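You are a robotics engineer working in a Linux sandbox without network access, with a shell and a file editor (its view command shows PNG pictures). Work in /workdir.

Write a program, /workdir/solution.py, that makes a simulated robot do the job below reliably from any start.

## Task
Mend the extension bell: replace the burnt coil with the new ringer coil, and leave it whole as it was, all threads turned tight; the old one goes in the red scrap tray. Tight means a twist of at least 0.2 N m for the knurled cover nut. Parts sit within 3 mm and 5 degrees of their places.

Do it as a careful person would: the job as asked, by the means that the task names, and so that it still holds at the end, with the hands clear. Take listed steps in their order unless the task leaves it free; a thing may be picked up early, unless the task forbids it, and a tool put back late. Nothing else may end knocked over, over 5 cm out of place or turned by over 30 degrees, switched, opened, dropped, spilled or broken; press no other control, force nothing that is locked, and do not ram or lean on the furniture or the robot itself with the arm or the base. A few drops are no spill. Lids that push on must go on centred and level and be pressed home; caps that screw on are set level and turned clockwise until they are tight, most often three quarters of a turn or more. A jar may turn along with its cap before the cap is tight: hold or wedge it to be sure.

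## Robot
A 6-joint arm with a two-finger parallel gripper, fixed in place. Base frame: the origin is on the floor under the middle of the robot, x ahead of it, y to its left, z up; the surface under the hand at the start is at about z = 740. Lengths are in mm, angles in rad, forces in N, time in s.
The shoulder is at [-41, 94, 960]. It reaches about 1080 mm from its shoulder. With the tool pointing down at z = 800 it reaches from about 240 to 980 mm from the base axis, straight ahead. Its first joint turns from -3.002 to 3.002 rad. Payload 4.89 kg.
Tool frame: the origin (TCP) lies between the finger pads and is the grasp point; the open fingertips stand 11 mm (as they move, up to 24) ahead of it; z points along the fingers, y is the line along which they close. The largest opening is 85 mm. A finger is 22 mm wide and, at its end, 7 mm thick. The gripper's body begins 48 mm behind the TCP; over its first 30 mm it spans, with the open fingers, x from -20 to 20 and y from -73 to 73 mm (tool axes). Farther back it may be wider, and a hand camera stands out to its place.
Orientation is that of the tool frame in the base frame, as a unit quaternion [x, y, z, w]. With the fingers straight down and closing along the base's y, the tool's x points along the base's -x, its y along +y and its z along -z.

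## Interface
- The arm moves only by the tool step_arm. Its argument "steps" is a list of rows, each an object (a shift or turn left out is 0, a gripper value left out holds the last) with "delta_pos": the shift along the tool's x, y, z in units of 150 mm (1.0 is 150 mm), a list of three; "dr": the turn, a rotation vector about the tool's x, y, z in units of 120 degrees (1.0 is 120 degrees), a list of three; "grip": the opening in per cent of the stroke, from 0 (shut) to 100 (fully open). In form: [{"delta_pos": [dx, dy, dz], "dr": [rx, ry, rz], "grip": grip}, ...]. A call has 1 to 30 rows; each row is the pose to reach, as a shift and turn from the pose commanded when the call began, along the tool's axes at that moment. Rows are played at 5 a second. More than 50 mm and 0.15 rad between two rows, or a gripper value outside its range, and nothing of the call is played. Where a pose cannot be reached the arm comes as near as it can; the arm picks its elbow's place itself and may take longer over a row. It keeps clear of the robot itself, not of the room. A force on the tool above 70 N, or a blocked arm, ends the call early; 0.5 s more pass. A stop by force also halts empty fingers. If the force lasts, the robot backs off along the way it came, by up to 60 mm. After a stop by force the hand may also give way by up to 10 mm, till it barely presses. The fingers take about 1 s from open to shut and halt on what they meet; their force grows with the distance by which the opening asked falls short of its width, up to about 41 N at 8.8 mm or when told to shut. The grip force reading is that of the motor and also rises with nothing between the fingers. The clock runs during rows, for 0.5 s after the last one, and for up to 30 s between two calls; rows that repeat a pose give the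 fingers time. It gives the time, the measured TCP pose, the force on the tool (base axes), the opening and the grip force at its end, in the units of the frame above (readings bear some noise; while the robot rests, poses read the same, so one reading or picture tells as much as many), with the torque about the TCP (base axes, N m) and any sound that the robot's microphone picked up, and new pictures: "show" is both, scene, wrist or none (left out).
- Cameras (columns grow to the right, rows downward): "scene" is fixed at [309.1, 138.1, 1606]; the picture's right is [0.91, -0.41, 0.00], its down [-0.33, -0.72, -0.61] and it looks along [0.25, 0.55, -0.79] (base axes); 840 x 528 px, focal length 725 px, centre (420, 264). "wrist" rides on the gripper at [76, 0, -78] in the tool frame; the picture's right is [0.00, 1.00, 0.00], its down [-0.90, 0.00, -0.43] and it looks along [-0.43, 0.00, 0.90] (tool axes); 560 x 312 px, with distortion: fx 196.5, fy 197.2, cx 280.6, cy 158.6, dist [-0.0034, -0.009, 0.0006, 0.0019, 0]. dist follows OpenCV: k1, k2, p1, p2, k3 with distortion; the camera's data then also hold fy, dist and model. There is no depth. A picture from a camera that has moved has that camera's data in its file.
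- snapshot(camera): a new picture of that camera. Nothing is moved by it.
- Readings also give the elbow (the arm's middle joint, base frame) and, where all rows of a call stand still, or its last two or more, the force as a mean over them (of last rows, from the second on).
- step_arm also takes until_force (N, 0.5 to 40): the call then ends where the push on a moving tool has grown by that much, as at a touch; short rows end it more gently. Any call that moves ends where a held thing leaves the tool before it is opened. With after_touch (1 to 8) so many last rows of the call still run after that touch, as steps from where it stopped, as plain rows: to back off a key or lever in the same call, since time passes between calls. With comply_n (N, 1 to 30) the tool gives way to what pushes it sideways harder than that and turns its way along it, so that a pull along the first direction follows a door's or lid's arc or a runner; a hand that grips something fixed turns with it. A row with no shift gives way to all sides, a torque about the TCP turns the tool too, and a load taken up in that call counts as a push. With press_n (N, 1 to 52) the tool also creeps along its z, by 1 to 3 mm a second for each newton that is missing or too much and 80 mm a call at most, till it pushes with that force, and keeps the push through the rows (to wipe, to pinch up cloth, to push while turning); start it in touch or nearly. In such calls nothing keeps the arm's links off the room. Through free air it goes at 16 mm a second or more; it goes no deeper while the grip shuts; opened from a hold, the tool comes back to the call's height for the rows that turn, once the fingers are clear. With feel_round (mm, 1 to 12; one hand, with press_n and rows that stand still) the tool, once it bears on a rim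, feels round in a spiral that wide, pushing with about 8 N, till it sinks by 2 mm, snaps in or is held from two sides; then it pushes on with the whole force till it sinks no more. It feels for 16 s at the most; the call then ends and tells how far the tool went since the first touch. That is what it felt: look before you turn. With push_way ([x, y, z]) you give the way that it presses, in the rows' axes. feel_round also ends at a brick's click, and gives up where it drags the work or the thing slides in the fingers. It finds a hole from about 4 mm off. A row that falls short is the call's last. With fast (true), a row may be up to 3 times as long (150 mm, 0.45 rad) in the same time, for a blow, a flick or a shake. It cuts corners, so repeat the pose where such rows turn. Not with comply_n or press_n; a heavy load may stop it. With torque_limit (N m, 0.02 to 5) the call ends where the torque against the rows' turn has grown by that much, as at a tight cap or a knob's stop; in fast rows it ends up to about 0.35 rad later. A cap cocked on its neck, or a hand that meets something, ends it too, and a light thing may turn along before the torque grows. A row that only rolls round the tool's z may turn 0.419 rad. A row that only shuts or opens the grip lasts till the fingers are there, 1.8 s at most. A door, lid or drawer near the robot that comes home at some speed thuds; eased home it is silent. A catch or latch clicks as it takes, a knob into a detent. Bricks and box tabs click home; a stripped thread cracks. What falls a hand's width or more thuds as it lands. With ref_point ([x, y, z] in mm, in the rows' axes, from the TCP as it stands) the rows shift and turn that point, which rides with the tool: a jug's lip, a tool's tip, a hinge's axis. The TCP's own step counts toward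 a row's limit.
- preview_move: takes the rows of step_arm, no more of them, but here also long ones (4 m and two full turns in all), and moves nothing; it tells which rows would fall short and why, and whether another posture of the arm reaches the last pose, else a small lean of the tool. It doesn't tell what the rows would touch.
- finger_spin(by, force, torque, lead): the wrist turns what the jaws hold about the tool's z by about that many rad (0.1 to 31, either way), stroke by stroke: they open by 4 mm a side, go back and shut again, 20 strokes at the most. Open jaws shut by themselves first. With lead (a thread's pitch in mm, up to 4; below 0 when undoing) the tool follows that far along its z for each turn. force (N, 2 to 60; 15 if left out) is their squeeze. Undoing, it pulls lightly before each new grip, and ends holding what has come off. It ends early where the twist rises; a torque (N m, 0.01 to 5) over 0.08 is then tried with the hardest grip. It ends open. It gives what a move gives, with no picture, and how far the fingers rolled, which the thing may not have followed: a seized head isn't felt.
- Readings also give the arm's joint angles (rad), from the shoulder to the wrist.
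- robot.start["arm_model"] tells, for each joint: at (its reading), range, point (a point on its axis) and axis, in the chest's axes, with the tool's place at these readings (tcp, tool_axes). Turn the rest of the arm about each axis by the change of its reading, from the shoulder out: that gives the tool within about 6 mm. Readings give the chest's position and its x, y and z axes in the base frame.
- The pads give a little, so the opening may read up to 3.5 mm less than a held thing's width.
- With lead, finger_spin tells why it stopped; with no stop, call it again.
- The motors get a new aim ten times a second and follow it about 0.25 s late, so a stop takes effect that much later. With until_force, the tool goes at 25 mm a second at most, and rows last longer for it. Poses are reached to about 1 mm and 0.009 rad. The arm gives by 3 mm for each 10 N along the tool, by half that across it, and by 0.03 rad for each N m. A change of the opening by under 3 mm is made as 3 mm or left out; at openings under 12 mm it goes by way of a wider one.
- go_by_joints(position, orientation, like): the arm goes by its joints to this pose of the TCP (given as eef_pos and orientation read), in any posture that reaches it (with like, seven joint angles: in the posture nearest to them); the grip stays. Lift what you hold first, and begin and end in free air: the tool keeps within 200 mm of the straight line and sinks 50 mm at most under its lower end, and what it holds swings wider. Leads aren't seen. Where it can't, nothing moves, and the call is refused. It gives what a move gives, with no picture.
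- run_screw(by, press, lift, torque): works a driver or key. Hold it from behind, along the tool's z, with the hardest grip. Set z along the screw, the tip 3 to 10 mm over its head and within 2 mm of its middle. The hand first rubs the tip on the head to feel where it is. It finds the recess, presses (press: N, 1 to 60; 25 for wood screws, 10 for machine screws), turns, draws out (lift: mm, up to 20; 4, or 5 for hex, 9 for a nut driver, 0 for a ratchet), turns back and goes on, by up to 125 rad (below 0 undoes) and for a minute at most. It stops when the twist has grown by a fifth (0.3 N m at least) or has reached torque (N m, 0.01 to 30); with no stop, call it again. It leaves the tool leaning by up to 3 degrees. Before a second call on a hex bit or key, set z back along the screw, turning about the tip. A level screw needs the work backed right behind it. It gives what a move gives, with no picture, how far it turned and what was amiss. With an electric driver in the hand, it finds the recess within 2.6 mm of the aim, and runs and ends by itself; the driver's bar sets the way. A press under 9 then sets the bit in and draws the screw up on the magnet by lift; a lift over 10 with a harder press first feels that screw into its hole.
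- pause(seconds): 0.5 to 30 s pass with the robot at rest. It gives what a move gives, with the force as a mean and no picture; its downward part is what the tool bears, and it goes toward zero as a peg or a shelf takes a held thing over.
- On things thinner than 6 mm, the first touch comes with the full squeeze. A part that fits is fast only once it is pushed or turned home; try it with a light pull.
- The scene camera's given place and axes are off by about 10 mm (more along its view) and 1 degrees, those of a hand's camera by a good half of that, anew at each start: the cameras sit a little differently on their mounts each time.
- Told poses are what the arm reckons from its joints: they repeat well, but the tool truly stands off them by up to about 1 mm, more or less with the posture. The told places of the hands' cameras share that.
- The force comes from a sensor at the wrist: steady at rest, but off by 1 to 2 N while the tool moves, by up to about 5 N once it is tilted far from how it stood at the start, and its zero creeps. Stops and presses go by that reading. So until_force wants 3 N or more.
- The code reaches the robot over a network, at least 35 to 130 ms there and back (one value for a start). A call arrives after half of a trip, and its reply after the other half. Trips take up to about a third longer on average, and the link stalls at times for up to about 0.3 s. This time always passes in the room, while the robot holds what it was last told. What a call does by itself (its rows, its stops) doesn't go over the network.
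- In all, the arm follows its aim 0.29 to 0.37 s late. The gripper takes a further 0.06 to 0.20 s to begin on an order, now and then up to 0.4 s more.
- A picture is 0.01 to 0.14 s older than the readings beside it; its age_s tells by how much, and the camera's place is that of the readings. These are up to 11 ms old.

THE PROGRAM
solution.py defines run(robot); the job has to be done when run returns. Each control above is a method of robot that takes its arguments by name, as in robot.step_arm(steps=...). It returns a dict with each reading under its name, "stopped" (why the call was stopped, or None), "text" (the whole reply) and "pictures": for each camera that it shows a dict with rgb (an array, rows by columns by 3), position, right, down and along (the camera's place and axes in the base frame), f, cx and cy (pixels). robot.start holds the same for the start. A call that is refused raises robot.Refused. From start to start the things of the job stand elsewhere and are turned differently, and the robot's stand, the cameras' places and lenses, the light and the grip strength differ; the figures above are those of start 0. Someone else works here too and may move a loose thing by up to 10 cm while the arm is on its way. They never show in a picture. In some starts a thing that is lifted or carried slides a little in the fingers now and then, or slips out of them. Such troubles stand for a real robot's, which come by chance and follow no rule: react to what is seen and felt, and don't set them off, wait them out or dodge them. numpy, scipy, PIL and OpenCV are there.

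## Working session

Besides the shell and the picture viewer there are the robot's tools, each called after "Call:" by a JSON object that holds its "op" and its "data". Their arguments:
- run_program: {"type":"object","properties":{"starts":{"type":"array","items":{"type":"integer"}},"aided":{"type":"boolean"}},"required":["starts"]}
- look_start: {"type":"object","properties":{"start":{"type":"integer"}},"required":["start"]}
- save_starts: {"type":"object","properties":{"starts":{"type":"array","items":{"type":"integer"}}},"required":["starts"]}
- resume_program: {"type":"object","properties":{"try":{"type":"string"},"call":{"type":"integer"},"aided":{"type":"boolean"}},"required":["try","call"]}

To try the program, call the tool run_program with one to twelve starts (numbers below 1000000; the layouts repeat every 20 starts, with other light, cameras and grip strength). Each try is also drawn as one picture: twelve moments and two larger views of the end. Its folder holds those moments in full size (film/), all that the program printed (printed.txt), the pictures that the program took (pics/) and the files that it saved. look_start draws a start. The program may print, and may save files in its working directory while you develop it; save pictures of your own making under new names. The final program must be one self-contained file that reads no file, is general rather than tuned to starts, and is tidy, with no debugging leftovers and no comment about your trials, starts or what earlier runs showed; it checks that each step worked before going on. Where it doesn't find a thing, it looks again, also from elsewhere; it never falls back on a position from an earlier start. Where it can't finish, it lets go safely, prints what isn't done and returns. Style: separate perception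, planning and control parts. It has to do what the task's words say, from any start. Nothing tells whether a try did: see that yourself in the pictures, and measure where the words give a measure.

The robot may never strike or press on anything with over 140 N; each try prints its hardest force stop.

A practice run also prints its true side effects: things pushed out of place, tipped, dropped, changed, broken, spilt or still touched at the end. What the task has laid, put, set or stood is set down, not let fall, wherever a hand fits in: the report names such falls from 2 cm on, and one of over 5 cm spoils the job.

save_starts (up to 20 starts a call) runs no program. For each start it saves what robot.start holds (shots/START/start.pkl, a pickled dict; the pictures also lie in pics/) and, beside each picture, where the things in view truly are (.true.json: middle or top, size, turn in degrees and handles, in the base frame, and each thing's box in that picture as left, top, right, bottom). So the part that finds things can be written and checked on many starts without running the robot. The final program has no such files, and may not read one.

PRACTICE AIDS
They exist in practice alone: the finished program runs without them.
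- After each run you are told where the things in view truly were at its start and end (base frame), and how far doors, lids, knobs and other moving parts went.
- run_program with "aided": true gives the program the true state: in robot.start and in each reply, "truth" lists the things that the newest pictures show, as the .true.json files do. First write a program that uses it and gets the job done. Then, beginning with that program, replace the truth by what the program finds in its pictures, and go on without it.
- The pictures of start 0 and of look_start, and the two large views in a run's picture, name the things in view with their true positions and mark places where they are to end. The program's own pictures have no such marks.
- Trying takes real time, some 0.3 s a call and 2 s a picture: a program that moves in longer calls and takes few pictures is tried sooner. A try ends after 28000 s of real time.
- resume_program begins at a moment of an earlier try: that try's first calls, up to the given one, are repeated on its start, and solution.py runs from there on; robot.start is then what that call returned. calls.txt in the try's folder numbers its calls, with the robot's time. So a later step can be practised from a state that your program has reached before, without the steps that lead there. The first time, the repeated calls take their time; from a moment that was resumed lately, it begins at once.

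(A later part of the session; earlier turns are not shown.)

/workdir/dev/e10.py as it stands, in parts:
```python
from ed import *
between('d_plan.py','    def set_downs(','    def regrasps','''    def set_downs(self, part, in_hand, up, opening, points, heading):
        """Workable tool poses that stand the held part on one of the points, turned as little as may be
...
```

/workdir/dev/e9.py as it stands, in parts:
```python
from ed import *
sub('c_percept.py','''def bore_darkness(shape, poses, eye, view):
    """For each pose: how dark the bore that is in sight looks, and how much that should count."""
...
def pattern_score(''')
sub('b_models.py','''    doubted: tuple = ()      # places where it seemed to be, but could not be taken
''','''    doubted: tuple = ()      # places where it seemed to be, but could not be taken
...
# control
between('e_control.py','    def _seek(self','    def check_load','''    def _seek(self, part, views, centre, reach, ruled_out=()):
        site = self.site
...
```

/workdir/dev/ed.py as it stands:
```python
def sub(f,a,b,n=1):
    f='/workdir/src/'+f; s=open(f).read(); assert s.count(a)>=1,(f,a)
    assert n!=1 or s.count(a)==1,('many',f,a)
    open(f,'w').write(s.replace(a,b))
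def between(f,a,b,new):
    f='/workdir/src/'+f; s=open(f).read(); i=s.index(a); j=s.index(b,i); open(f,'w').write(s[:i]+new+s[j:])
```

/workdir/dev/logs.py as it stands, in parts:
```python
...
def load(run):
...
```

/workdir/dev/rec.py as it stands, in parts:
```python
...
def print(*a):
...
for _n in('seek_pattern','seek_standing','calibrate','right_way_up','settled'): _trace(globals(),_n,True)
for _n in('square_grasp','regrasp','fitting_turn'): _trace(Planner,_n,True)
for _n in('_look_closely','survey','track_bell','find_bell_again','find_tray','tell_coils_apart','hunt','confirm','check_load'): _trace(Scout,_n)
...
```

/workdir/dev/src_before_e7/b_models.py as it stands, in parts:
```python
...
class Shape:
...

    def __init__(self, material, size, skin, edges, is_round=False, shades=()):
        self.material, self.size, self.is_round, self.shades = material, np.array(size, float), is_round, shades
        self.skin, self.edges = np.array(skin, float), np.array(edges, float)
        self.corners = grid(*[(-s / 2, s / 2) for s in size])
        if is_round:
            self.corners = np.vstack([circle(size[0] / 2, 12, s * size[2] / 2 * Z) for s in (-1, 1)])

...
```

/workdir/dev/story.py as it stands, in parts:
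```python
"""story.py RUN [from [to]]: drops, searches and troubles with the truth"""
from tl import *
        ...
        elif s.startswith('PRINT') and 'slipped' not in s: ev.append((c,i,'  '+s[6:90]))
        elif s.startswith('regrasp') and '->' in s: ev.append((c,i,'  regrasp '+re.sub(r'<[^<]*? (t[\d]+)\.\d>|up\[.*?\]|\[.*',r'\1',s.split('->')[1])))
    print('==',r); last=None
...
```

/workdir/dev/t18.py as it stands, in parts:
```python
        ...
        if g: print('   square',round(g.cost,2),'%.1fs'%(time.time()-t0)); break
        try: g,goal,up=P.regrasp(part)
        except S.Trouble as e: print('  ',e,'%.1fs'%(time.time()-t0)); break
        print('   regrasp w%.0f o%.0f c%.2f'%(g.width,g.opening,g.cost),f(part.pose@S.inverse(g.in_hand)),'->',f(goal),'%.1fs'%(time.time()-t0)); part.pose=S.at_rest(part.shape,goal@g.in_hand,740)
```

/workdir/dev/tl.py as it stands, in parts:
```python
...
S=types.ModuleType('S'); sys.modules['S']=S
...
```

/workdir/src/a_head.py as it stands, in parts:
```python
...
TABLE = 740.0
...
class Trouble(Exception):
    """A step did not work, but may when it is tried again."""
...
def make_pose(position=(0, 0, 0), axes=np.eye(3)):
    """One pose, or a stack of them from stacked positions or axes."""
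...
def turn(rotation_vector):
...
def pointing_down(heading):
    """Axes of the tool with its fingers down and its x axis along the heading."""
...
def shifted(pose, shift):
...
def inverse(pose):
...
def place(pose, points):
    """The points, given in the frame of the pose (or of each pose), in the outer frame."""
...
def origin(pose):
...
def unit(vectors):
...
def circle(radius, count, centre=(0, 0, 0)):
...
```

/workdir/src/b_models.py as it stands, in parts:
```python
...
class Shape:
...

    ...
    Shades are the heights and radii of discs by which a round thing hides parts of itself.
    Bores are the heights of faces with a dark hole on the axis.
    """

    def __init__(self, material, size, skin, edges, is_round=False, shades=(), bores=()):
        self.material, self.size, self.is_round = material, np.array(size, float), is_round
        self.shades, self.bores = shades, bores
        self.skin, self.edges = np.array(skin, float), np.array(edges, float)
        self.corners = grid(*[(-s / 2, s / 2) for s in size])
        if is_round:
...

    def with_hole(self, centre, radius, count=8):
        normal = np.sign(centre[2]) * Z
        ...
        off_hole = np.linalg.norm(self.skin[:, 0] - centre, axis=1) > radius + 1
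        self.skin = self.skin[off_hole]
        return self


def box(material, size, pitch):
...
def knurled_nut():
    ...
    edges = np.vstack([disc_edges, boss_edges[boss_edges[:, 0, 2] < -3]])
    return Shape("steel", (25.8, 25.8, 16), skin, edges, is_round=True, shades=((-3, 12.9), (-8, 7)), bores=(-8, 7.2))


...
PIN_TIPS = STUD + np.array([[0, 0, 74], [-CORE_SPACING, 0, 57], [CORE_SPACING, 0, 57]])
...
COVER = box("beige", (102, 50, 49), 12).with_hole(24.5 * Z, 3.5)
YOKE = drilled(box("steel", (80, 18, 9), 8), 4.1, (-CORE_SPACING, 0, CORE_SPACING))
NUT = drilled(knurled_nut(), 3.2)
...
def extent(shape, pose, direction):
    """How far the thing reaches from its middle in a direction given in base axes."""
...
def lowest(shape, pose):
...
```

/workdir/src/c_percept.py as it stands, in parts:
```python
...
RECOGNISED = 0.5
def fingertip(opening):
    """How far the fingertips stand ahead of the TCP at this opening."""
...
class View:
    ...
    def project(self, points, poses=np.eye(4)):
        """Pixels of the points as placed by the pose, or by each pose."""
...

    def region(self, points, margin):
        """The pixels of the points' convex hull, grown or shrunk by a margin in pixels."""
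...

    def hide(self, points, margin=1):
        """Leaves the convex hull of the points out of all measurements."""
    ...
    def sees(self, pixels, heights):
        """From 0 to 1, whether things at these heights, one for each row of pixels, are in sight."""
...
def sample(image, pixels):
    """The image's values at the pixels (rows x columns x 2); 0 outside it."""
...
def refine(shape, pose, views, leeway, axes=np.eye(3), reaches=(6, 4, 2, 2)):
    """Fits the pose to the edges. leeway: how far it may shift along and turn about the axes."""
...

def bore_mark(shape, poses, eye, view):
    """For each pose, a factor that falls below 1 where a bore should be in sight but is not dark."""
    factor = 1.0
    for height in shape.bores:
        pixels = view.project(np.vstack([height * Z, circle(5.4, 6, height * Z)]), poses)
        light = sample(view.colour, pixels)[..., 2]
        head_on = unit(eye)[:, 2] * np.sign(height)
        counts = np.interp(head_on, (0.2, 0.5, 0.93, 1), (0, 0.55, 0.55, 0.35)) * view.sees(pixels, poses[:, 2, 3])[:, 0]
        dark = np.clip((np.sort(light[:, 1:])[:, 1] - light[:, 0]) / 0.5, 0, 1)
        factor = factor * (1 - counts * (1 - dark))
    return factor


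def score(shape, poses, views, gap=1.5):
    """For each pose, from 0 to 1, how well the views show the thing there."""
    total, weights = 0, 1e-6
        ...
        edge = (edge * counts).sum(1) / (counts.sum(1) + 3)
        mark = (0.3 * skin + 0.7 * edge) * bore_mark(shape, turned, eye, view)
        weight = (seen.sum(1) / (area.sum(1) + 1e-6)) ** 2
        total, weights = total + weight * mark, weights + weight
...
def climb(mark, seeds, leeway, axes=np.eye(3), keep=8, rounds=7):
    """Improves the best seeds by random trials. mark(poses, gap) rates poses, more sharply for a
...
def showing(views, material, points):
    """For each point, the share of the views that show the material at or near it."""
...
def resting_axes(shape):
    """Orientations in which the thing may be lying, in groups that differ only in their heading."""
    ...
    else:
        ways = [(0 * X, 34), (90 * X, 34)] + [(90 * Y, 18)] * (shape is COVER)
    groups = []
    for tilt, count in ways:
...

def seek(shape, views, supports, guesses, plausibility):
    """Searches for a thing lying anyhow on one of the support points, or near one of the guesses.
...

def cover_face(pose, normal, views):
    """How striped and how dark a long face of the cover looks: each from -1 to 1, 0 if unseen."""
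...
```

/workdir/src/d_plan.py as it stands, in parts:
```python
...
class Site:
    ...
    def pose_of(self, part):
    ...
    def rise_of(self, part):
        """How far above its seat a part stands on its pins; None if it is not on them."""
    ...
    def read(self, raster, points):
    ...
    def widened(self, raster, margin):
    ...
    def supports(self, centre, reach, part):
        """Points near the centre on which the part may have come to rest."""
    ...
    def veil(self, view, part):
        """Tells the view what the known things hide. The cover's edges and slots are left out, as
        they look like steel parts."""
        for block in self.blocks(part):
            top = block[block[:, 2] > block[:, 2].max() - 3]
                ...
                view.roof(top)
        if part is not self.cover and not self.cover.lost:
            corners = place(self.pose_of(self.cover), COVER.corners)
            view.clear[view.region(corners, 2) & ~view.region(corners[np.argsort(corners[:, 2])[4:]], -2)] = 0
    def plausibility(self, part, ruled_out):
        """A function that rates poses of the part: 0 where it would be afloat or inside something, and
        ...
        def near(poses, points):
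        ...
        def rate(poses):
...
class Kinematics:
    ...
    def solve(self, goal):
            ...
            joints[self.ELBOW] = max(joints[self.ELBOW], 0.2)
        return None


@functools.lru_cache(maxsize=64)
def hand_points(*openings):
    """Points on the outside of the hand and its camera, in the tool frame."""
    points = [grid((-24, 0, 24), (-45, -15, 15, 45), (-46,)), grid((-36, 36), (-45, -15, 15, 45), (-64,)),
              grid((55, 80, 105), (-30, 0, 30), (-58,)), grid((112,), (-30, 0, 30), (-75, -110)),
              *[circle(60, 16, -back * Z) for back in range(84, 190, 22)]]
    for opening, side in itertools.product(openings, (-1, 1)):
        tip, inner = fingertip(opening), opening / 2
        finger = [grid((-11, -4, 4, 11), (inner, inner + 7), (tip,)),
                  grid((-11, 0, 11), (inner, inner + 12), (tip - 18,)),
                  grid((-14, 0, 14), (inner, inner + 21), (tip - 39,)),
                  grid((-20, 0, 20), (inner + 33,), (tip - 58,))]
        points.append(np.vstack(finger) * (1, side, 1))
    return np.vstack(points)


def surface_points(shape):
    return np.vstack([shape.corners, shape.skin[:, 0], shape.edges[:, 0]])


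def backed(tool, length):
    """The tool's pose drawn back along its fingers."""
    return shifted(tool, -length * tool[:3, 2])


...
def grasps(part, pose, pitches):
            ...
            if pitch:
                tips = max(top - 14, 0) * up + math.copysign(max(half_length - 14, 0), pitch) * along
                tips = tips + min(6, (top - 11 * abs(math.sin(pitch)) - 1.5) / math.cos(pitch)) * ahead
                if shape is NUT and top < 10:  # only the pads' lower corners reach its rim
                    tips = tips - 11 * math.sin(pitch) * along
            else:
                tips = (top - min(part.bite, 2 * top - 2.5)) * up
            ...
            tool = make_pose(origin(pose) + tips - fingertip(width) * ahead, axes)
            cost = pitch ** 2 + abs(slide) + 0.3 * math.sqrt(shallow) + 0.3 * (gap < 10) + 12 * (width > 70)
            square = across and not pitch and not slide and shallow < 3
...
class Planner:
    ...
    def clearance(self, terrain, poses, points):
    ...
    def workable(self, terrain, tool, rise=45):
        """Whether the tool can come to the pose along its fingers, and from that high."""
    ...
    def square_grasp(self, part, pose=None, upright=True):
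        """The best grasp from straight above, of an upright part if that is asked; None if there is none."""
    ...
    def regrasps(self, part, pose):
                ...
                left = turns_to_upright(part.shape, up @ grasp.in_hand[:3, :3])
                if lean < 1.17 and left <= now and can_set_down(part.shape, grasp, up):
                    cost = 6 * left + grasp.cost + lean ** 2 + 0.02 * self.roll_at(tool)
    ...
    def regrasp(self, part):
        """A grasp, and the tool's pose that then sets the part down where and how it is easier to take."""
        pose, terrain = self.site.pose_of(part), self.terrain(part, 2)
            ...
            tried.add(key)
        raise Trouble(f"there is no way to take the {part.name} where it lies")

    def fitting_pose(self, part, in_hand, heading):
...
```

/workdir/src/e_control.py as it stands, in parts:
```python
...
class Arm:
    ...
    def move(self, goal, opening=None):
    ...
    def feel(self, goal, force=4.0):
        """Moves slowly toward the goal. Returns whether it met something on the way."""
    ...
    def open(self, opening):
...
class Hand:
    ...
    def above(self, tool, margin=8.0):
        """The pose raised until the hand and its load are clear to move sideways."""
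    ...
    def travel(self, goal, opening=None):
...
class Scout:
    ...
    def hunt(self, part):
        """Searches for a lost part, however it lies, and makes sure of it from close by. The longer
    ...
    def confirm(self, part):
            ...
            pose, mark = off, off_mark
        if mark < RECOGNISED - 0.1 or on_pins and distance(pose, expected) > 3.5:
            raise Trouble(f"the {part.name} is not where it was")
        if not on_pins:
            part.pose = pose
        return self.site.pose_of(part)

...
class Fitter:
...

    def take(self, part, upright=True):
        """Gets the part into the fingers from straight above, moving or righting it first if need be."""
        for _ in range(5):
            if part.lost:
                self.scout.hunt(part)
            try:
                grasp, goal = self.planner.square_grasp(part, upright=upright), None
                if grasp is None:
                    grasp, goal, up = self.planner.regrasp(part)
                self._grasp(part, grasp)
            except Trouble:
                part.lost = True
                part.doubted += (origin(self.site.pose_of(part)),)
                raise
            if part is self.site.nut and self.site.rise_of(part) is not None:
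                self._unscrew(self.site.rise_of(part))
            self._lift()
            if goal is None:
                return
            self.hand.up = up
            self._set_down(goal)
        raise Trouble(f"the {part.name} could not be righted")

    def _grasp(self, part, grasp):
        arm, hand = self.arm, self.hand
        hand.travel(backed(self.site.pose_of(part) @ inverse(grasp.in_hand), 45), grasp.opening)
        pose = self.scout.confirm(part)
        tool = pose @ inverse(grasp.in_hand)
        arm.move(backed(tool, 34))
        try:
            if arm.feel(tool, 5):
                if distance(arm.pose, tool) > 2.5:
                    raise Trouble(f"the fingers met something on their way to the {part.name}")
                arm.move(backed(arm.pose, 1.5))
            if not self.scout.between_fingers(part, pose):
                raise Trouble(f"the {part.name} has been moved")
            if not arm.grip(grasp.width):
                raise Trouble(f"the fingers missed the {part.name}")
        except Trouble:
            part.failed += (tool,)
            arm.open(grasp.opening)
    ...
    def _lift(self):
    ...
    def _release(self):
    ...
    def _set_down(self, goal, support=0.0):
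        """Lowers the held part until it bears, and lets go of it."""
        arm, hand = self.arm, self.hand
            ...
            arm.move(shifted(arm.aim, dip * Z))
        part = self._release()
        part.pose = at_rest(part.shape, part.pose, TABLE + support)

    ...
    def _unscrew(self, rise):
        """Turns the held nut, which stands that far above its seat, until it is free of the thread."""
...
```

View /workdir/pics/v.png

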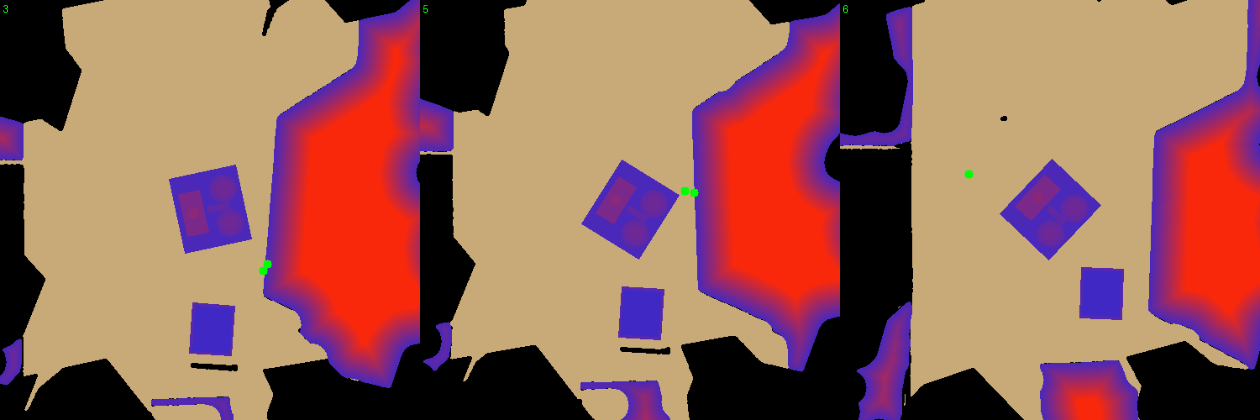

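```bash
cd /workdir/dev; cat > e11.py <<'E'
from ed import *
sub('c_percept.py','''    def region(self, points, margin):''','''    def table_points(self):
        """For each pixel, where its ray meets the table's plane."""
        rows, columns = np.indices(self.clear.shape)
        rays = np.dstack([columns, rows, np.ones(rows.shape)]) @ (self.pose[:3, :3] @ np.linalg.inv(self.lens)).T
        return origin(self.pose) + rays * (TABLE - self.pose[2, 3]) / np.minimum(rays[..., 2:], -1e-3)

    def region(self, points, margin):''')
sub('c_percept.py','''        counts = np.interp(head_on, (0.2, 0.5, 0.93, 1), (0, 0.55, 0.55, 0.35)) * view.sees(pixels, poses[:, 2, 3])[:, 0]
''','''        seen_through = np.interp(head_on, (0.88, 0.94), (0, 1)) * (1 - 0.8 * np.abs(poses[:, 2, 2]))
        counts = np.interp(head_on, (0.2, 0.5), (0, 0.55)) * (1 - seen_through) * view.sees(pixels, poses[:, 2, 3])[:, 0]
''')
between('c_percept.py','def seek(shape','def cover_face','''def look_alikes(shape, pose):
    """Poses that a search easily mistakes for this one: rolled over, or slid along."""
    if shape is YOKE:
        rolls = turn(np.outer(np.radians(np.arange(0, 180, 20)), X))
        return (pose @ make_pose(np.outer(np.arange(-27, 28, 9), X)[:, None], rolls)).reshape(-1, 4, 4)
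    return np.array([pose, pose @ make_pose(axes=turn(math.pi * X))])


def seek(shape, views, supports, guesses, plausibility):
    """Searches for a thing lying anyhow on one of the support points, or near one of the guesses.

    Returns its pose and its score.
    """
    seeds = [np.reshape(guesses, (-1, 4, 4))]
    for group in resting_axes(shape):
        height = extent(shape, group[0], Z)
        shown = showing(views, shape.material, supports + 1.8 * height * Z)
        likely = supports[np.argsort(-shown)[:np.clip(np.sum(shown > 0.35), 80, 800)]]
        seeds.append(make_pose(likely[:, None] + height * Z, group).reshape(-1, 4, 4))

    def mark(poses, gap):
        return score(shape, poses, views, gap) * plausibility(poses)

    leeway = np.array([4, 4, 4, 0.18, 0.18, 0.12])
    poses, _ = climb(mark, np.concatenate(seeds), leeway, keep=70, rounds=9)
    poses, _ = climb(mark, np.concatenate([look_alikes(shape, pose) for pose in poses]), 0.8 * leeway, keep=24, rounds=9)
    poses = np.array([poses[0]] + [refine(shape, pose, views, leeway, reaches=(3, 2)) for pose in poses[:3]])
    marks = mark(poses, 1.5)
    best = np.argmax(marks + (-0.04, 0, 0, 0))
    return poses[best], float(marks[best])


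''')
sub('c_percept.py','''        ways = [(0 * X, 34), (90 * X, 34)] + [(90 * Y, 18)] * (shape is COVER)
''','''        ways = [(0 * X, 34), (90 * X, 34), (90 * Y if shape is COVER else 45 * X, 18)]
''')
sub('d_plan.py','''        """Tells the view what the known things hide. The cover's edges and slots are left out, as
        they look like steel parts."""
''','''        """Tells the view what the known things hide. Large foreign things and the cover's edges and
        slots are left out, as they look like steel parts."""
        view.ceiling[self.read(self.widened(self.foreign > 90, 48), view.table_points()) > 0] = TABLE + 24
''')
sub('d_plan.py','''                tips = max(top - 14, 0) * up + math.copysign(max(half_length - 14, 0), pitch) * along
                tips = tips + min(6, (top - 11 * abs(math.sin(pitch)) - 1.5) / math.cos(pitch)) * ahead
                if shape is NUT and top < 10:  # only the pads' lower corners reach its rim
                    tips = tips - 11 * math.sin(pitch) * along
''','''                # Only the pads' lower corners reach a flat thing.
                back = -11 * math.sin(pitch) if top < 10 else math.copysign(max(half_length - 14, 0), pitch)
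                depth = min(6, (top - 11 * abs(math.sin(pitch)) - 1.5) / math.cos(pitch))
                tips = max(top - 14, 0) * up + back * along + depth * ahead
''')
sub('d_plan.py','12 * (width > 70)','3 * (width > 70)')
sub('d_plan.py','''                if lean < 1.17 and left <= now and can_set_down''','''                if lean < 1.17 and left <= now and grasp.cost < 4.5 and can_set_down''')
sub('d_plan.py','''        """A grasp, and the tool's pose that then sets the part down where and how it is easier to take."""''','''        """A grasp, the tool's pose that then sets the part down where and how it is easier to take, and
        the direction in the tool frame that then points up. None if there is no such grasp."""''')
sub('d_plan.py','''        raise Trouble(f"there is no way to take the {part.name} where it lies")
''','''        return None

    def drags(self, part):
        """Level shifts that would bring the part into the open, the most promising first."""
        site, pose = self.site, self.site.pose_of(part)
        heights, points = site.heights(part), place(pose, surface_points(part.shape))
        room = site.room((heights < points[:, 2].min() - TABLE + 4) & (site.bare | (heights > 0)))

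        def cost(shift):
            moved = points + np.linspace(0, 1, 8)[:, None, None] * shift
            overlap = (site.read(heights, moved) > moved[..., 2] - TABLE + 4).mean(1)
            return 300 * overlap.mean() + 0.1 * np.linalg.norm(shift) - site.read(room, moved[-1]).clip(0, 30).mean()

        return sorted(np.vstack([circle(length, 16) for length in (20, 35, 50)]), key=cost)[:16]

    def dragging(self, part):
        """The tool's pose that has the shut fingertips on the part's top, and the shift to drag it by."""
        pose, terrain, hand = self.site.pose_of(part), self.terrain(part, 2), hand_points(0)
        top = origin(pose) + (extent(part.shape, pose, Z) + fingertip(0)) * Z
        tools = sorted((make_pose(top, pointing_down(heading)) for heading in np.radians(np.arange(0, 360, 30))),
                       key=self.roll_at)
        for shift, tool in itertools.product(self.drags(part), tools):
            way = shifted(tool, np.outer(np.linspace(0, 1, 8), shift))
            if self.clearance(terrain, way, hand).min() > 0 and self.workable(terrain, tool):
                return tool, shift
        raise Trouble(f"there is no way to take the {part.name} where it lies")
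''')
between('e_control.py','    def take(self','    def _grasp','''    def take(self, part, upright=True):
        """Gets the part into the fingers from straight above, moving or righting it first if need be."""
        for _ in range(6):
            if part.lost:
                self.scout.hunt(part)
            try:
                if self._take_or_improve(part, upright):
                    return
            except Slipped:
                raise
            except Trouble:
                if not self.hand.part:
                    part.lost = True
                    part.doubted += (origin(self.site.pose_of(part)),)
                raise
        raise Trouble(f"the {part.name} could not be righted")

    def _take_or_improve(self, part, upright):
        """Takes the part and returns True, or else leaves it lying better than before."""
        rise = self.site.rise_of(part)
        stubborn = rise is None and len(part.failed) > 1
        grasp = None if stubborn else self.planner.square_grasp(part, upright=upright)
        if grasp is not None:
            self._grasp(part, grasp)
            if part is self.site.nut and rise is not None:
                self._unscrew(rise)
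            self._lift()
            return True
        plan = None if stubborn else self.planner.regrasp(part)
        if plan is None:
            self._drag(part)
        else:
            grasp, goal, up = plan
            self._grasp(part, grasp)
            self._lift()
            self.hand.up = up
            self._set_down(goal)
            # It may have rolled or toppled since.
            part.lost = abs(part.pose[2, 2]) < 0.7 or abs(goal[2, 1]) > 0.1
        return False

    def _drag(self, part):
        """Draws a part that cannot be taken into the open, under the shut fingertips."""
        arm = self.arm
        part.failed = ()
        tool, shift = self.planner.dragging(part)
        self.hand.travel(backed(tool, 15), 0)
        part.lost = True
        touched = arm.feel(shifted(tool, -extent(part.shape, part.pose, Z) * Z))
        if touched:
            arm.move(shifted(arm.aim, -1.2 * Z))
            arm.feel(shifted(arm.aim, shift), 8)
        arm.move(backed(arm.aim, 40))
        if not touched:
            raise Trouble(f"the {part.name} is not where it was")

''')
between('e_control.py','''        """Lowers the held part until it bears''','''        part = self._release()
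        part.pose = at_rest''','''        """Lowers the held part until it bears, or as far as the fingers allow, and lets go of it."""
        arm, hand = self.arm, self.hand
        hovers = lowest(hand.part.shape, goal @ hand.in_hand) > TABLE + support + 1.5
        hand.travel(hand.above(shifted(goal, 14 * Z)))
        bears = arm.feel(goal if hovers else shifted(goal, -8 * Z))
        if not (bears or hovers) or arm.pose[2, 3] > goal[2, 3] + 10:
            arm.move(hand.above(shifted(arm.aim, 15 * Z)))
            raise Trouble(f"the {hand.part.name} does not bear where it should")
''')
sub('e_control.py','''        if mark < RECOGNISED - 0.1 or on_pins''','''        if mark < RECOGNISED - (0.1 if view.pose[2, 2] < -0.7 else 0.2) or on_pins''')
sub('e_control.py','''        if not on_pins:
            part.pose = pose
''','''        if not on_pins and mark > RECOGNISED - 0.05:
            part.pose = pose
''')
E
python e11.py; sed -i "s/for _n in('square_grasp','regrasp','fitting_turn')/for _n in('square_grasp','regrasp','fitting_turn','dragging')/" rec.py
python - <<'E'
s=open('t18.py').read()
s=s.replace("""        try: g,goal,up=P.regrasp(part)
        except S.Trouble as e: print('  ',e,'%.1fs'%(time.time()-t0)); break
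""","""        pl=P.regrasp(part)
        if pl is None:
            tl_,sh=P.dragging(part); print('   drag',f(tl_),(site.bell[:3,:3].T@sh).round(),'%.1fs'%(time.time()-t0)); part.pose=S.shifted(part.pose,sh); continue
        g,goal,up=pl
""")
open('t18.py','w').write(s)
s=open('story.py').read()
s=s.replace("        elif s.startswith('regrasp')","        elif s.startswith('_drag'): ev.append((c,i,'  drag'))\n        elif s.startswith('regrasp')"); open('story.py','w').write(s)
E
export OMP_NUM_THREADS=1 OPENBLAS_NUM_THREADS=1; python bench.py yoke '016_* 015_start7' | cut -c1-700; python bench.py nut '016_start[56] 015_start[356]' | cut -c1-600
```

```text
15_7 k8 r170 e1.5 t93/74 m0.84 false 0.49 [19, -76, 7]
15_7 k9 r25 e1.3 t106/74 m0.83
16_3 k8 r170 e1.3 t11/10 m0.79 false 0.52 [91, -25, 8]
16_3 k9 r25 e1.3 t11/10 m0.91
16_3 k10 r170 e0.7 t3/180 m0.73 false 0.53 [91, -26, 7]
16_5 k37 r170 e1.3 t19/19 m0.90 false 0.60 [221, 102, 20]
16_5 k38 r25 e1.0 t19/19 m0.88
16_5 k47 r170 e23.9 t125/130 m0.59 false 0.59 [66, -15, 24]
16_5 k48 r25 e4.4 t111/130 m0.59
16_6 k2 r170 e1.3 t17/15 m0.93 false 0.58 [13, -122, 26]
16_6 k3 r25 e1.2 t15/15 m0.92
16_7 k6 r170 e0.7 t1/180 m0.94 false 0.54 [9, 25, 32]
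16_7 k7 r25 e0.8 t2/180 m0.91
16_7 k8 r170 e1.3 t3/0 m0.96 false 0.51 [91, -33, 7]
16_7 k9 r25 e0.5 t0/0 m0.91
absent: 3k11:0.53c[192,98,27] 3k12:0.58[49,79,9] 3k13:0.60c[119,111,31] 3k16:0.61[43,78,7] 5k50:0.43c 5k52:0.45c 5k53:0.68[47,-2,26] 5k54:0.58c[21,201,25] 5k55:0.74[40,-2,25] 5k56:0.62c[19,197,24] 5k57:0.78[56,-9,18] 5k58:0.55c[-30,157,25] 5k66:0.58c[0,186,27] 5k67:0.70[47,2,31] 5k69:0.71[47,1,27] 5k72:0.53c[2,184,32]
time [5.5 3.4]
15_3 k0 r170 e1.1 t4/0 m0.89 false 0.52 [-7, -93, 28]
15_3 k1 r25 e0.8 t3/0 m0.86
15_3 k4 r170 e2.1 t12/180 m0.74 false 0.48 [3, -74, 18]
15_3 k5 r25 e0.5 t179/180 m0.82
15_3 k6 r170 e1.0 t91/90 m0.66 false 0.44 [7, -52, 78]
15_5 k0 r170 e2.2 t7/180 m0.82 false 0.41 [2, -55, 82]
15_5 k1 r25 e0.7 t179/180 m0.81
15_5 k2 r170 e1.7 t94/90 m0.63 false 0.44 [4, -55, 80]
15_6 k0 r170 e1.8 t92/90 m0.72 false 0.44 [3, -54, 81]
15_6 k1 r25 e1.0 t86/90 m0.76
15_6 k2 r170 e2.4 t94/90 m0.71 false 0.55 [12, -50, 76]
15_6 k11 r25 e2.0 t97/90 m0.68
16_5 k0 r170 e1.7 t4/180 m0.84 false 0.46 [1, -40, 68]
16_5 k1 r25 e0.5 t176/180 m0.78
16_5 k2 r170 e0.5 t85/90 m0.64 false 0.49 [3, -61, 79]
16_5 k3 r25 e2.2 t79/90 m0.66
16_6 k0 r170 e1.4 t5/0 m0.90 false 0.44 [1, -54, 82]
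16_6 k1 r25 e0.8 t7/0 m0.85
16_6 k8 r170 e1.6 t11/180 m0.86 false 0.44 [1, -3, 30]
16_6 k9 r25 e0.5 t174/180 m0.81
16_6 k10 r170 e1.3 t5/0 m0.89 false 0.51 [11, -53, 77]
16_6 k11 r25 e0.9 t4/0 m0.83
absent: 3k7:0.40c 3k9:0.15c 3k10:0.53[6,-29,73] 3k11:0.40c 3k12:0.48[-27,79,13] 3k13:0.49c[2,-40,68] 3k15:0.22c 5k3:0.39c 5k5:0.15c 5k6:0.43 5k7:0.44c 5k9:0.48c[-11,-33,72] 5k10:0.58[-287,15,22] 5k11:0.35c 6k3:0.41c 6k9:0.40c 6k20:0.63[71,-201,14] 6k21:0.22c 6k25:0.21c 6k31:0.19c 5k12:0.64c[8,-193,12] 5k20:0.66c[7,-193,14] 5k22:0.54c[4,-191,10]
time [3.6 1.9]
```

```bash
cd /workdir/dev; for r in 016_start6 016_start7 016_start8; do grep -h "locate steel80" ../runs/$r/trace.txt | awk '$0 ~ / 792\.[0-9] h/ {print $2}' | tr -d c | uniq | tr '\n' ','; echo; done; python crops.py yoke 016_start6:135,138,234 016_start8:135,138,215 016_start5:498,500,502,504,506,508 >/dev/null
```

```text
135,138,236,
156,159,420,
135,138,216,
```

View /workdir/pics/v.png

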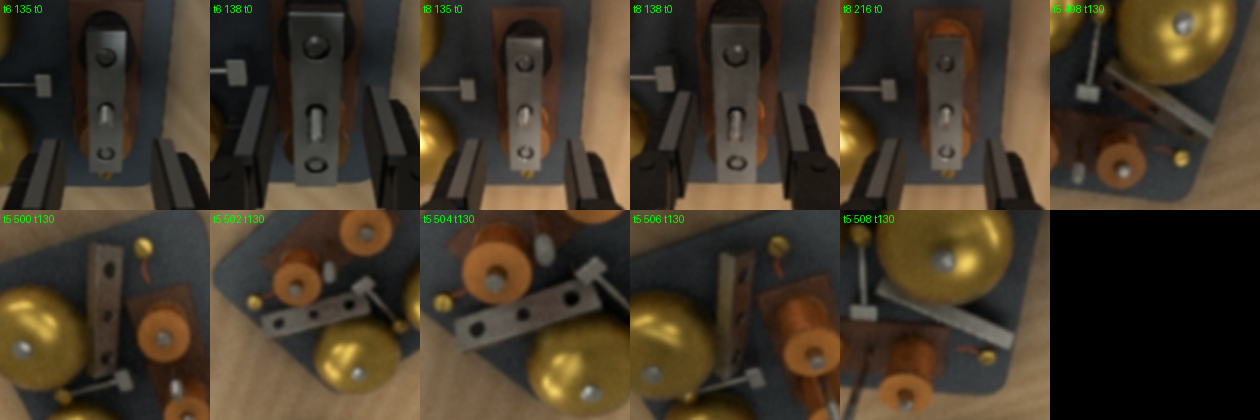

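```bash
cd /workdir/dev; cat > e12.py <<'E'
from ed import *
sub('b_models.py','''    Bores are the heights of faces with a dark hole on the axis.
''','''    Bores are the mouths of its holes, which look dark.
''')
sub('b_models.py','''is_round=False, shades=(), bores=()):
        self.material, self.size, self.is_round = material, np.array(size, float), is_round
        self.shades, self.bores = shades, bores
''','''is_round=False, shades=()):
        self.material, self.size, self.is_round = material, np.array(size, float), is_round
        self.shades, self.bores = shades, []
''')
sub('b_models.py',", bores=(-8, 7.2))",")")
sub('b_models.py','''        self.skin = self.skin[off_hole]
''','''        self.skin = self.skin[off_hole]
        if self.material == "steel":
            self.bores.append(np.vstack([centre, circle(radius + 2.2, 6, centre)]))
''')
between('c_percept.py','def bore_mark','def score(','''def bore_mark(shape, poses, eye, view):
    """For each pose, a factor that falls below 1 where a bore should be in sight but is not dark."""
    missing = 0.0
    for bore in shape.bores:
        pixels = view.project(bore, poses)
        light = sample(view.colour, pixels)[..., 2]
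        dark = np.clip((np.sort(light[:, 1:])[:, 1] - light[:, 0]) / 0.5, 0, 1)
        head_on = unit(eye)[:, 2] * np.sign(bore[0, 2])
        seen_through = np.interp(head_on, (0.88, 0.94), (0, 1)) * (1 - 0.8 * np.abs(poses[:, 2, 2]))
        in_sight = np.interp(head_on, (0.2, 0.5), (0, 1)) * view.sees(pixels, poses[:, 2, 3])[:, 0]
        missing = missing + in_sight * (1 - seen_through) * (1 - dark) * 2 / len(shape.bores)
    return 1 - 0.55 * missing


''')
sub('c_percept.py','''def score(shape, poses, views, gap=1.5):
    """For each pose, from 0 to 1, how well the views show the thing there."""''','''def score(shape, poses, views, gap=1.5, lying=False):
    """For each pose, from 0 to 1, how well the views show the thing there. The yoke's bores are dark
    only when it is lying about."""''')
sub('c_percept.py','''        mark = (0.3 * skin + 0.7 * edge) * bore_mark(shape, turned, eye, view)
''','''        mark = (0.3 * skin + 0.7 * edge) * (bore_mark(shape, turned, eye, view) if lying or shape is NUT else 1)
''')
sub('c_percept.py',"return score(shape, poses, views, gap) * plausibility(poses)","return score(shape, poses, views, gap, lying=True) * plausibility(poses)")
sub('d_plan.py','''        if part is not self.cover and not self.cover.lost:
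''','''        if part is self.yoke:
            for tip in PIN_TIPS:
                view.hide(place(self.bell, [tip, (*tip[:2], 57)]), 2)
        if part is not self.cover and not self.cover.lost:
''')
E
python e12.py; export OMP_NUM_THREADS=1 OPENBLAS_NUM_THREADS=1; python bench.py yoke '016_* 015_start7' | cut -c1-700; python t17.py | tail -6
```

```text
15_7 k8 r170 e3.8 t72/74 m0.79 false 0.49 [-18, -77, 7]
15_7 k9 r25 e1.3 t106/74 m0.68
16_3 k8 r170 e1.2 t9/10 m0.79 false 0.47 [62, -156, 69]
16_3 k9 r25 e1.3 t168/10 m0.90
16_3 k10 r170 e0.9 t1/180 m0.73 false 0.52 [87, -27, 7]
16_5 k37 r170 e1.3 t19/19 m0.90 false 0.62 [222, 102, 21]
16_5 k38 r25 e1.0 t19/19 m0.88
16_5 k47 r170 e11.1 t75/130 m0.47 false 0.49 [-87, 35, 8]
16_5 k48 r25 e1.3 t132/130 m0.57
16_6 k2 r170 e1.3 t17/15 m0.93 false 0.51 [12, -114, 32]
16_6 k3 r25 e1.2 t165/15 m0.92
16_7 k6 r170 e0.6 t2/180 m0.94 false 0.46 [44, -77, 8]
16_7 k7 r25 e0.8 t2/180 m0.91
16_7 k8 r170 e1.7 t3/0 m0.96 false 0.44 [-30, -77, 8]
16_7 k9 r25 e0.5 t0/0 m0.91
absent: 3k11:0.49c[161,100,29] 3k12:0.68[13,9,32] 3k13:0.58c[105,103,39] 3k16:0.60[38,77,7] 5k50:0.44c 5k52:0.41c 5k53:0.67[52,-4,25] 5k54:0.56c[21,190,28] 5k55:0.65[-89,35,9] 5k56:0.46c[31,198,26] 5k57:0.67[47,0,24] 5k58:0.53c[-4,180,24] 5k66:0.52c[17,193,31] 5k67:0.69[6,15,36] 5k69:0.64[-88,38,10] 5k72:0.55c[-41,152,44]
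time [10.  6.]
seated [0.63 0.63 0.67 0.69 0.69]
margin [0.07 0.09 0.12 0.15 0.24]
off [0.12 0.18 0.73 1.38 1.42]
bare [0.17 0.17 0.22 0.27 0.28]
minrest [0.64 0.66 0.68 0.69 0.7 ]
final [0.64 0.66 0.68 0.69 0.7 ]
```

```bash
cd /workdir/dev; cat > e13.py <<'E'
from ed import *
between('d_plan.py','        def rate(poses):','        return rate','''        def rate(poses):
            middle, bottom = origin(poses), lowest(shape, poses) - TABLE
            in_plate = np.all(np.abs(place(inverse(self.bell) @ poses, shape.corners)) < (86, 76, 8), axis=-1).any(1)
            possible = ((bottom > -5) & (bottom < self.read(props, middle) + 9) & ~in_plate
                        & (middle[:, 2] - TABLE > self.read(solid, middle) + min(shape.size) / 2 - 4)
                        & (near(poses, others + ruled_out) == 0))
            off_pin = np.linalg.norm((middle[:, None] - pins)[..., :2], axis=-1).min(1)
            askew = shape.is_round & (off_pin < 13) & ((off_pin > 2.5) | (np.abs(poses[:, 2, 2]) < 0.93))
            return possible * self.read(familiar, middle) * 0.8 ** askew * 0.95 ** near(poses, part.doubted)

''')
E
python e13.py; export OMP_NUM_THREADS=1 OPENBLAS_NUM_THREADS=1; python bench.py yoke '016_start[35]' | cut -c1-500; python - <<'E'
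import pickle
for r,n in (('016_start2','new coil'),('016_start7','yoke bar')):
    st=pickle.load(open(f'/workdir/runs/{r}/state.pkl','rb')); print([(k,s['views'][0]) for k,s in enumerate(st['seeks']) if s['name']==n and s['reach']<50][:3])
E
python t18.py 016_start2:5 016_start2:7 016_start7:9 016_start5:48
```

```text
16_3 k8 r170 e1.2 t8/10 m0.79 false 0.51 [87, -30, 7]
16_3 k9 r25 e1.3 t11/10 m0.90
16_3 k10 r170 e0.7 t179/180 m0.73 false 0.54 [73, -158, 53]
16_5 k37 r170 e1.3 t161/19 m0.90 false 0.61 [221, 104, 19]
16_5 k38 r25 e1.0 t161/19 m0.88
16_5 k47 r170 e2.1 t122/130 m0.55 false 0.48 [-88, 9, 7]
16_5 k48 r25 e3.6 t116/130 m0.57
absent: 3k11:0.49c[161,100,29] 3k12:0.64[18,16,42] 3k13:0.55c[125,100,38] 3k16:0.56[16,24,40] 5k50:0.42c 5k52:0.44c 5k53:0.65[35,3,39] 5k54:0.56c[21,190,28] 5k55:0.70[42,-4,23] 5k56:0.46c[31,198,26] 5k57:0.75[44,-2,27] 5k58:0.53c[-4,180,24] 5k66:0.52c[17,193,31] 5k67:0.62[16,16,38] 5k69:0.67[41,4,27] 5k72:0.55c[-41,152,44]
time [9.9 6. ]
[(5, 202), (7, 222), (9, 234)]
[(7, 232), (9, 256), (11, 279)]
016_start2:5 new coil <468 494 770.2 h20 t90> 0.76
   regrasp w32 o39 c3.23 <480 499 786.0 h-160 t156> -> <475 311 770.0 h-160 t156> 0.6s
   regrasp w28 o44 c0.92 <458 322 764.3 h-70 t125> -> <467 297 772.2 h-70 t145> 0.5s
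   square 0.0 0.2s
016_start2:7 new coil <483 479 767.2 h3 t90> 0.82
   drag <483 479 805.3 h-150 t180> [ 41. -28.   0.] 0.2s
   regrasp w28 o44 c0.43 <455 428 783.2 h-87 t156> -> <423 283 765.0 h-87 t114> 0.4s
   square 0.0 0.2s
016_start7:9 yoke bar <367 666 744.5 h98 t0> 0.91
   drag <367 666 772.9 h-90 t180> [34. -9.  0.] 0.4s
   regrasp w80 o85 c3.25 <360 632 755.3 h-172 t180> -> <441 522 755.3 h-172 t180> 0.5s
   square 0.0 0.1s
016_start5:48 yoke bar <631 445 765.8 h34 t64> 0.57
   drag <631 445 801.6 h-150 t180> [ 46. -20.  -0.] 0.3s
   regrasp w9 o25 c0.00 <594 407 789.4 h-146 t154> -> <524 309 771.2 h-146 t132> 0.4s
   square 0.0 0.1s
```

```bash
cd /workdir && wc -l src/*.py && cat dev/build.sh && cat dev/meddle.py && ls runs | tail -20
```

```text
  129 src/a_head.py
  189 src/b_models.py
  488 src/c_percept.py
  496 src/d_plan.py
  719 src/e_control.py
 2021 total
#!/bin/bash
# build.sh [extra files...]: concatenates the sources (and practice-only extras) into solution.py
cd /workdir; cat src/[a-z]_*.py "$@" > solution.py; python3 -m py_compile solution.py && wc -l solution.py

# ---- practice only: lets carried parts go at random, to exercise the recovery ----
import random as _random
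_RND=None; _CHANCE={'cover nut':0.6,'coil cover':0.5,'yoke bar':0.5,'burnt coil':0.5,'new coil':0.5}; _MOST=2; _DONE={}
def _meddle(robot,name,kw):
    global _RND
    _RND=_RND or _random.Random(str(robot.start['pictures']['wrist']['rgb'][100,:9].tolist()))
    hand=_OBJ['scout'].hand; part=hand.part
    if name=='step_arm' and part and hand.arm.held_width and len(kw)==1 and len(kw['steps'])>=5 and np.linalg.norm(kw['steps'][-1]['delta_pos'][:2])>0.4 \
            and _DONE.get(part.name,0)<_MOST and _RND.random()<_CHANCE.get(part.name,0):
        _DONE[part.name]=_DONE.get(part.name,0)+1
        rows=kw['steps']; d=[150*np.linalg.norm(r['delta_pos'][:2]) for r in rows]
        near=[i for i,x in enumerate(d) if x<120 or x>d[-1]-100]; k=_RND.choice(near)
        rows=[dict(r,grip=min(100,(hand.arm.held_width+12)/0.85)) if i>=k else r for i,r in enumerate(rows[:k+3])]
        rep=robot.step_arm(steps=rows); _LOG.append((name,dict(steps=rows),rep))
        rep=dict(robot.pause(seconds=1)); _LOG.append(('pause',{},rep))
        rep['stopped']='the held thing left the tool'; _OBJ.setdefault('drops',[]).append((part.name,len(_LOG)-1))
        return rep
    rep=getattr(robot,name)(**kw); _LOG.append((name,kw,rep)); return rep
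def print(*a):
    _TR.append(_now()+'  '*_DEPTH[0]+'PRINT '+' '.join(map(str,a)))
    if not str(a[0]).startswith(('Trouble','The nut')): _PR(_now(),*a)
013_start47
013_start49
014_start42
014_start44
014_start50
014_start51
014_start52
014_start53
015_start1
015_start2
015_start3
015_start5
015_start6
015_start7
016_start2
016_start3
016_start5
016_start6
016_start7
016_start8
```

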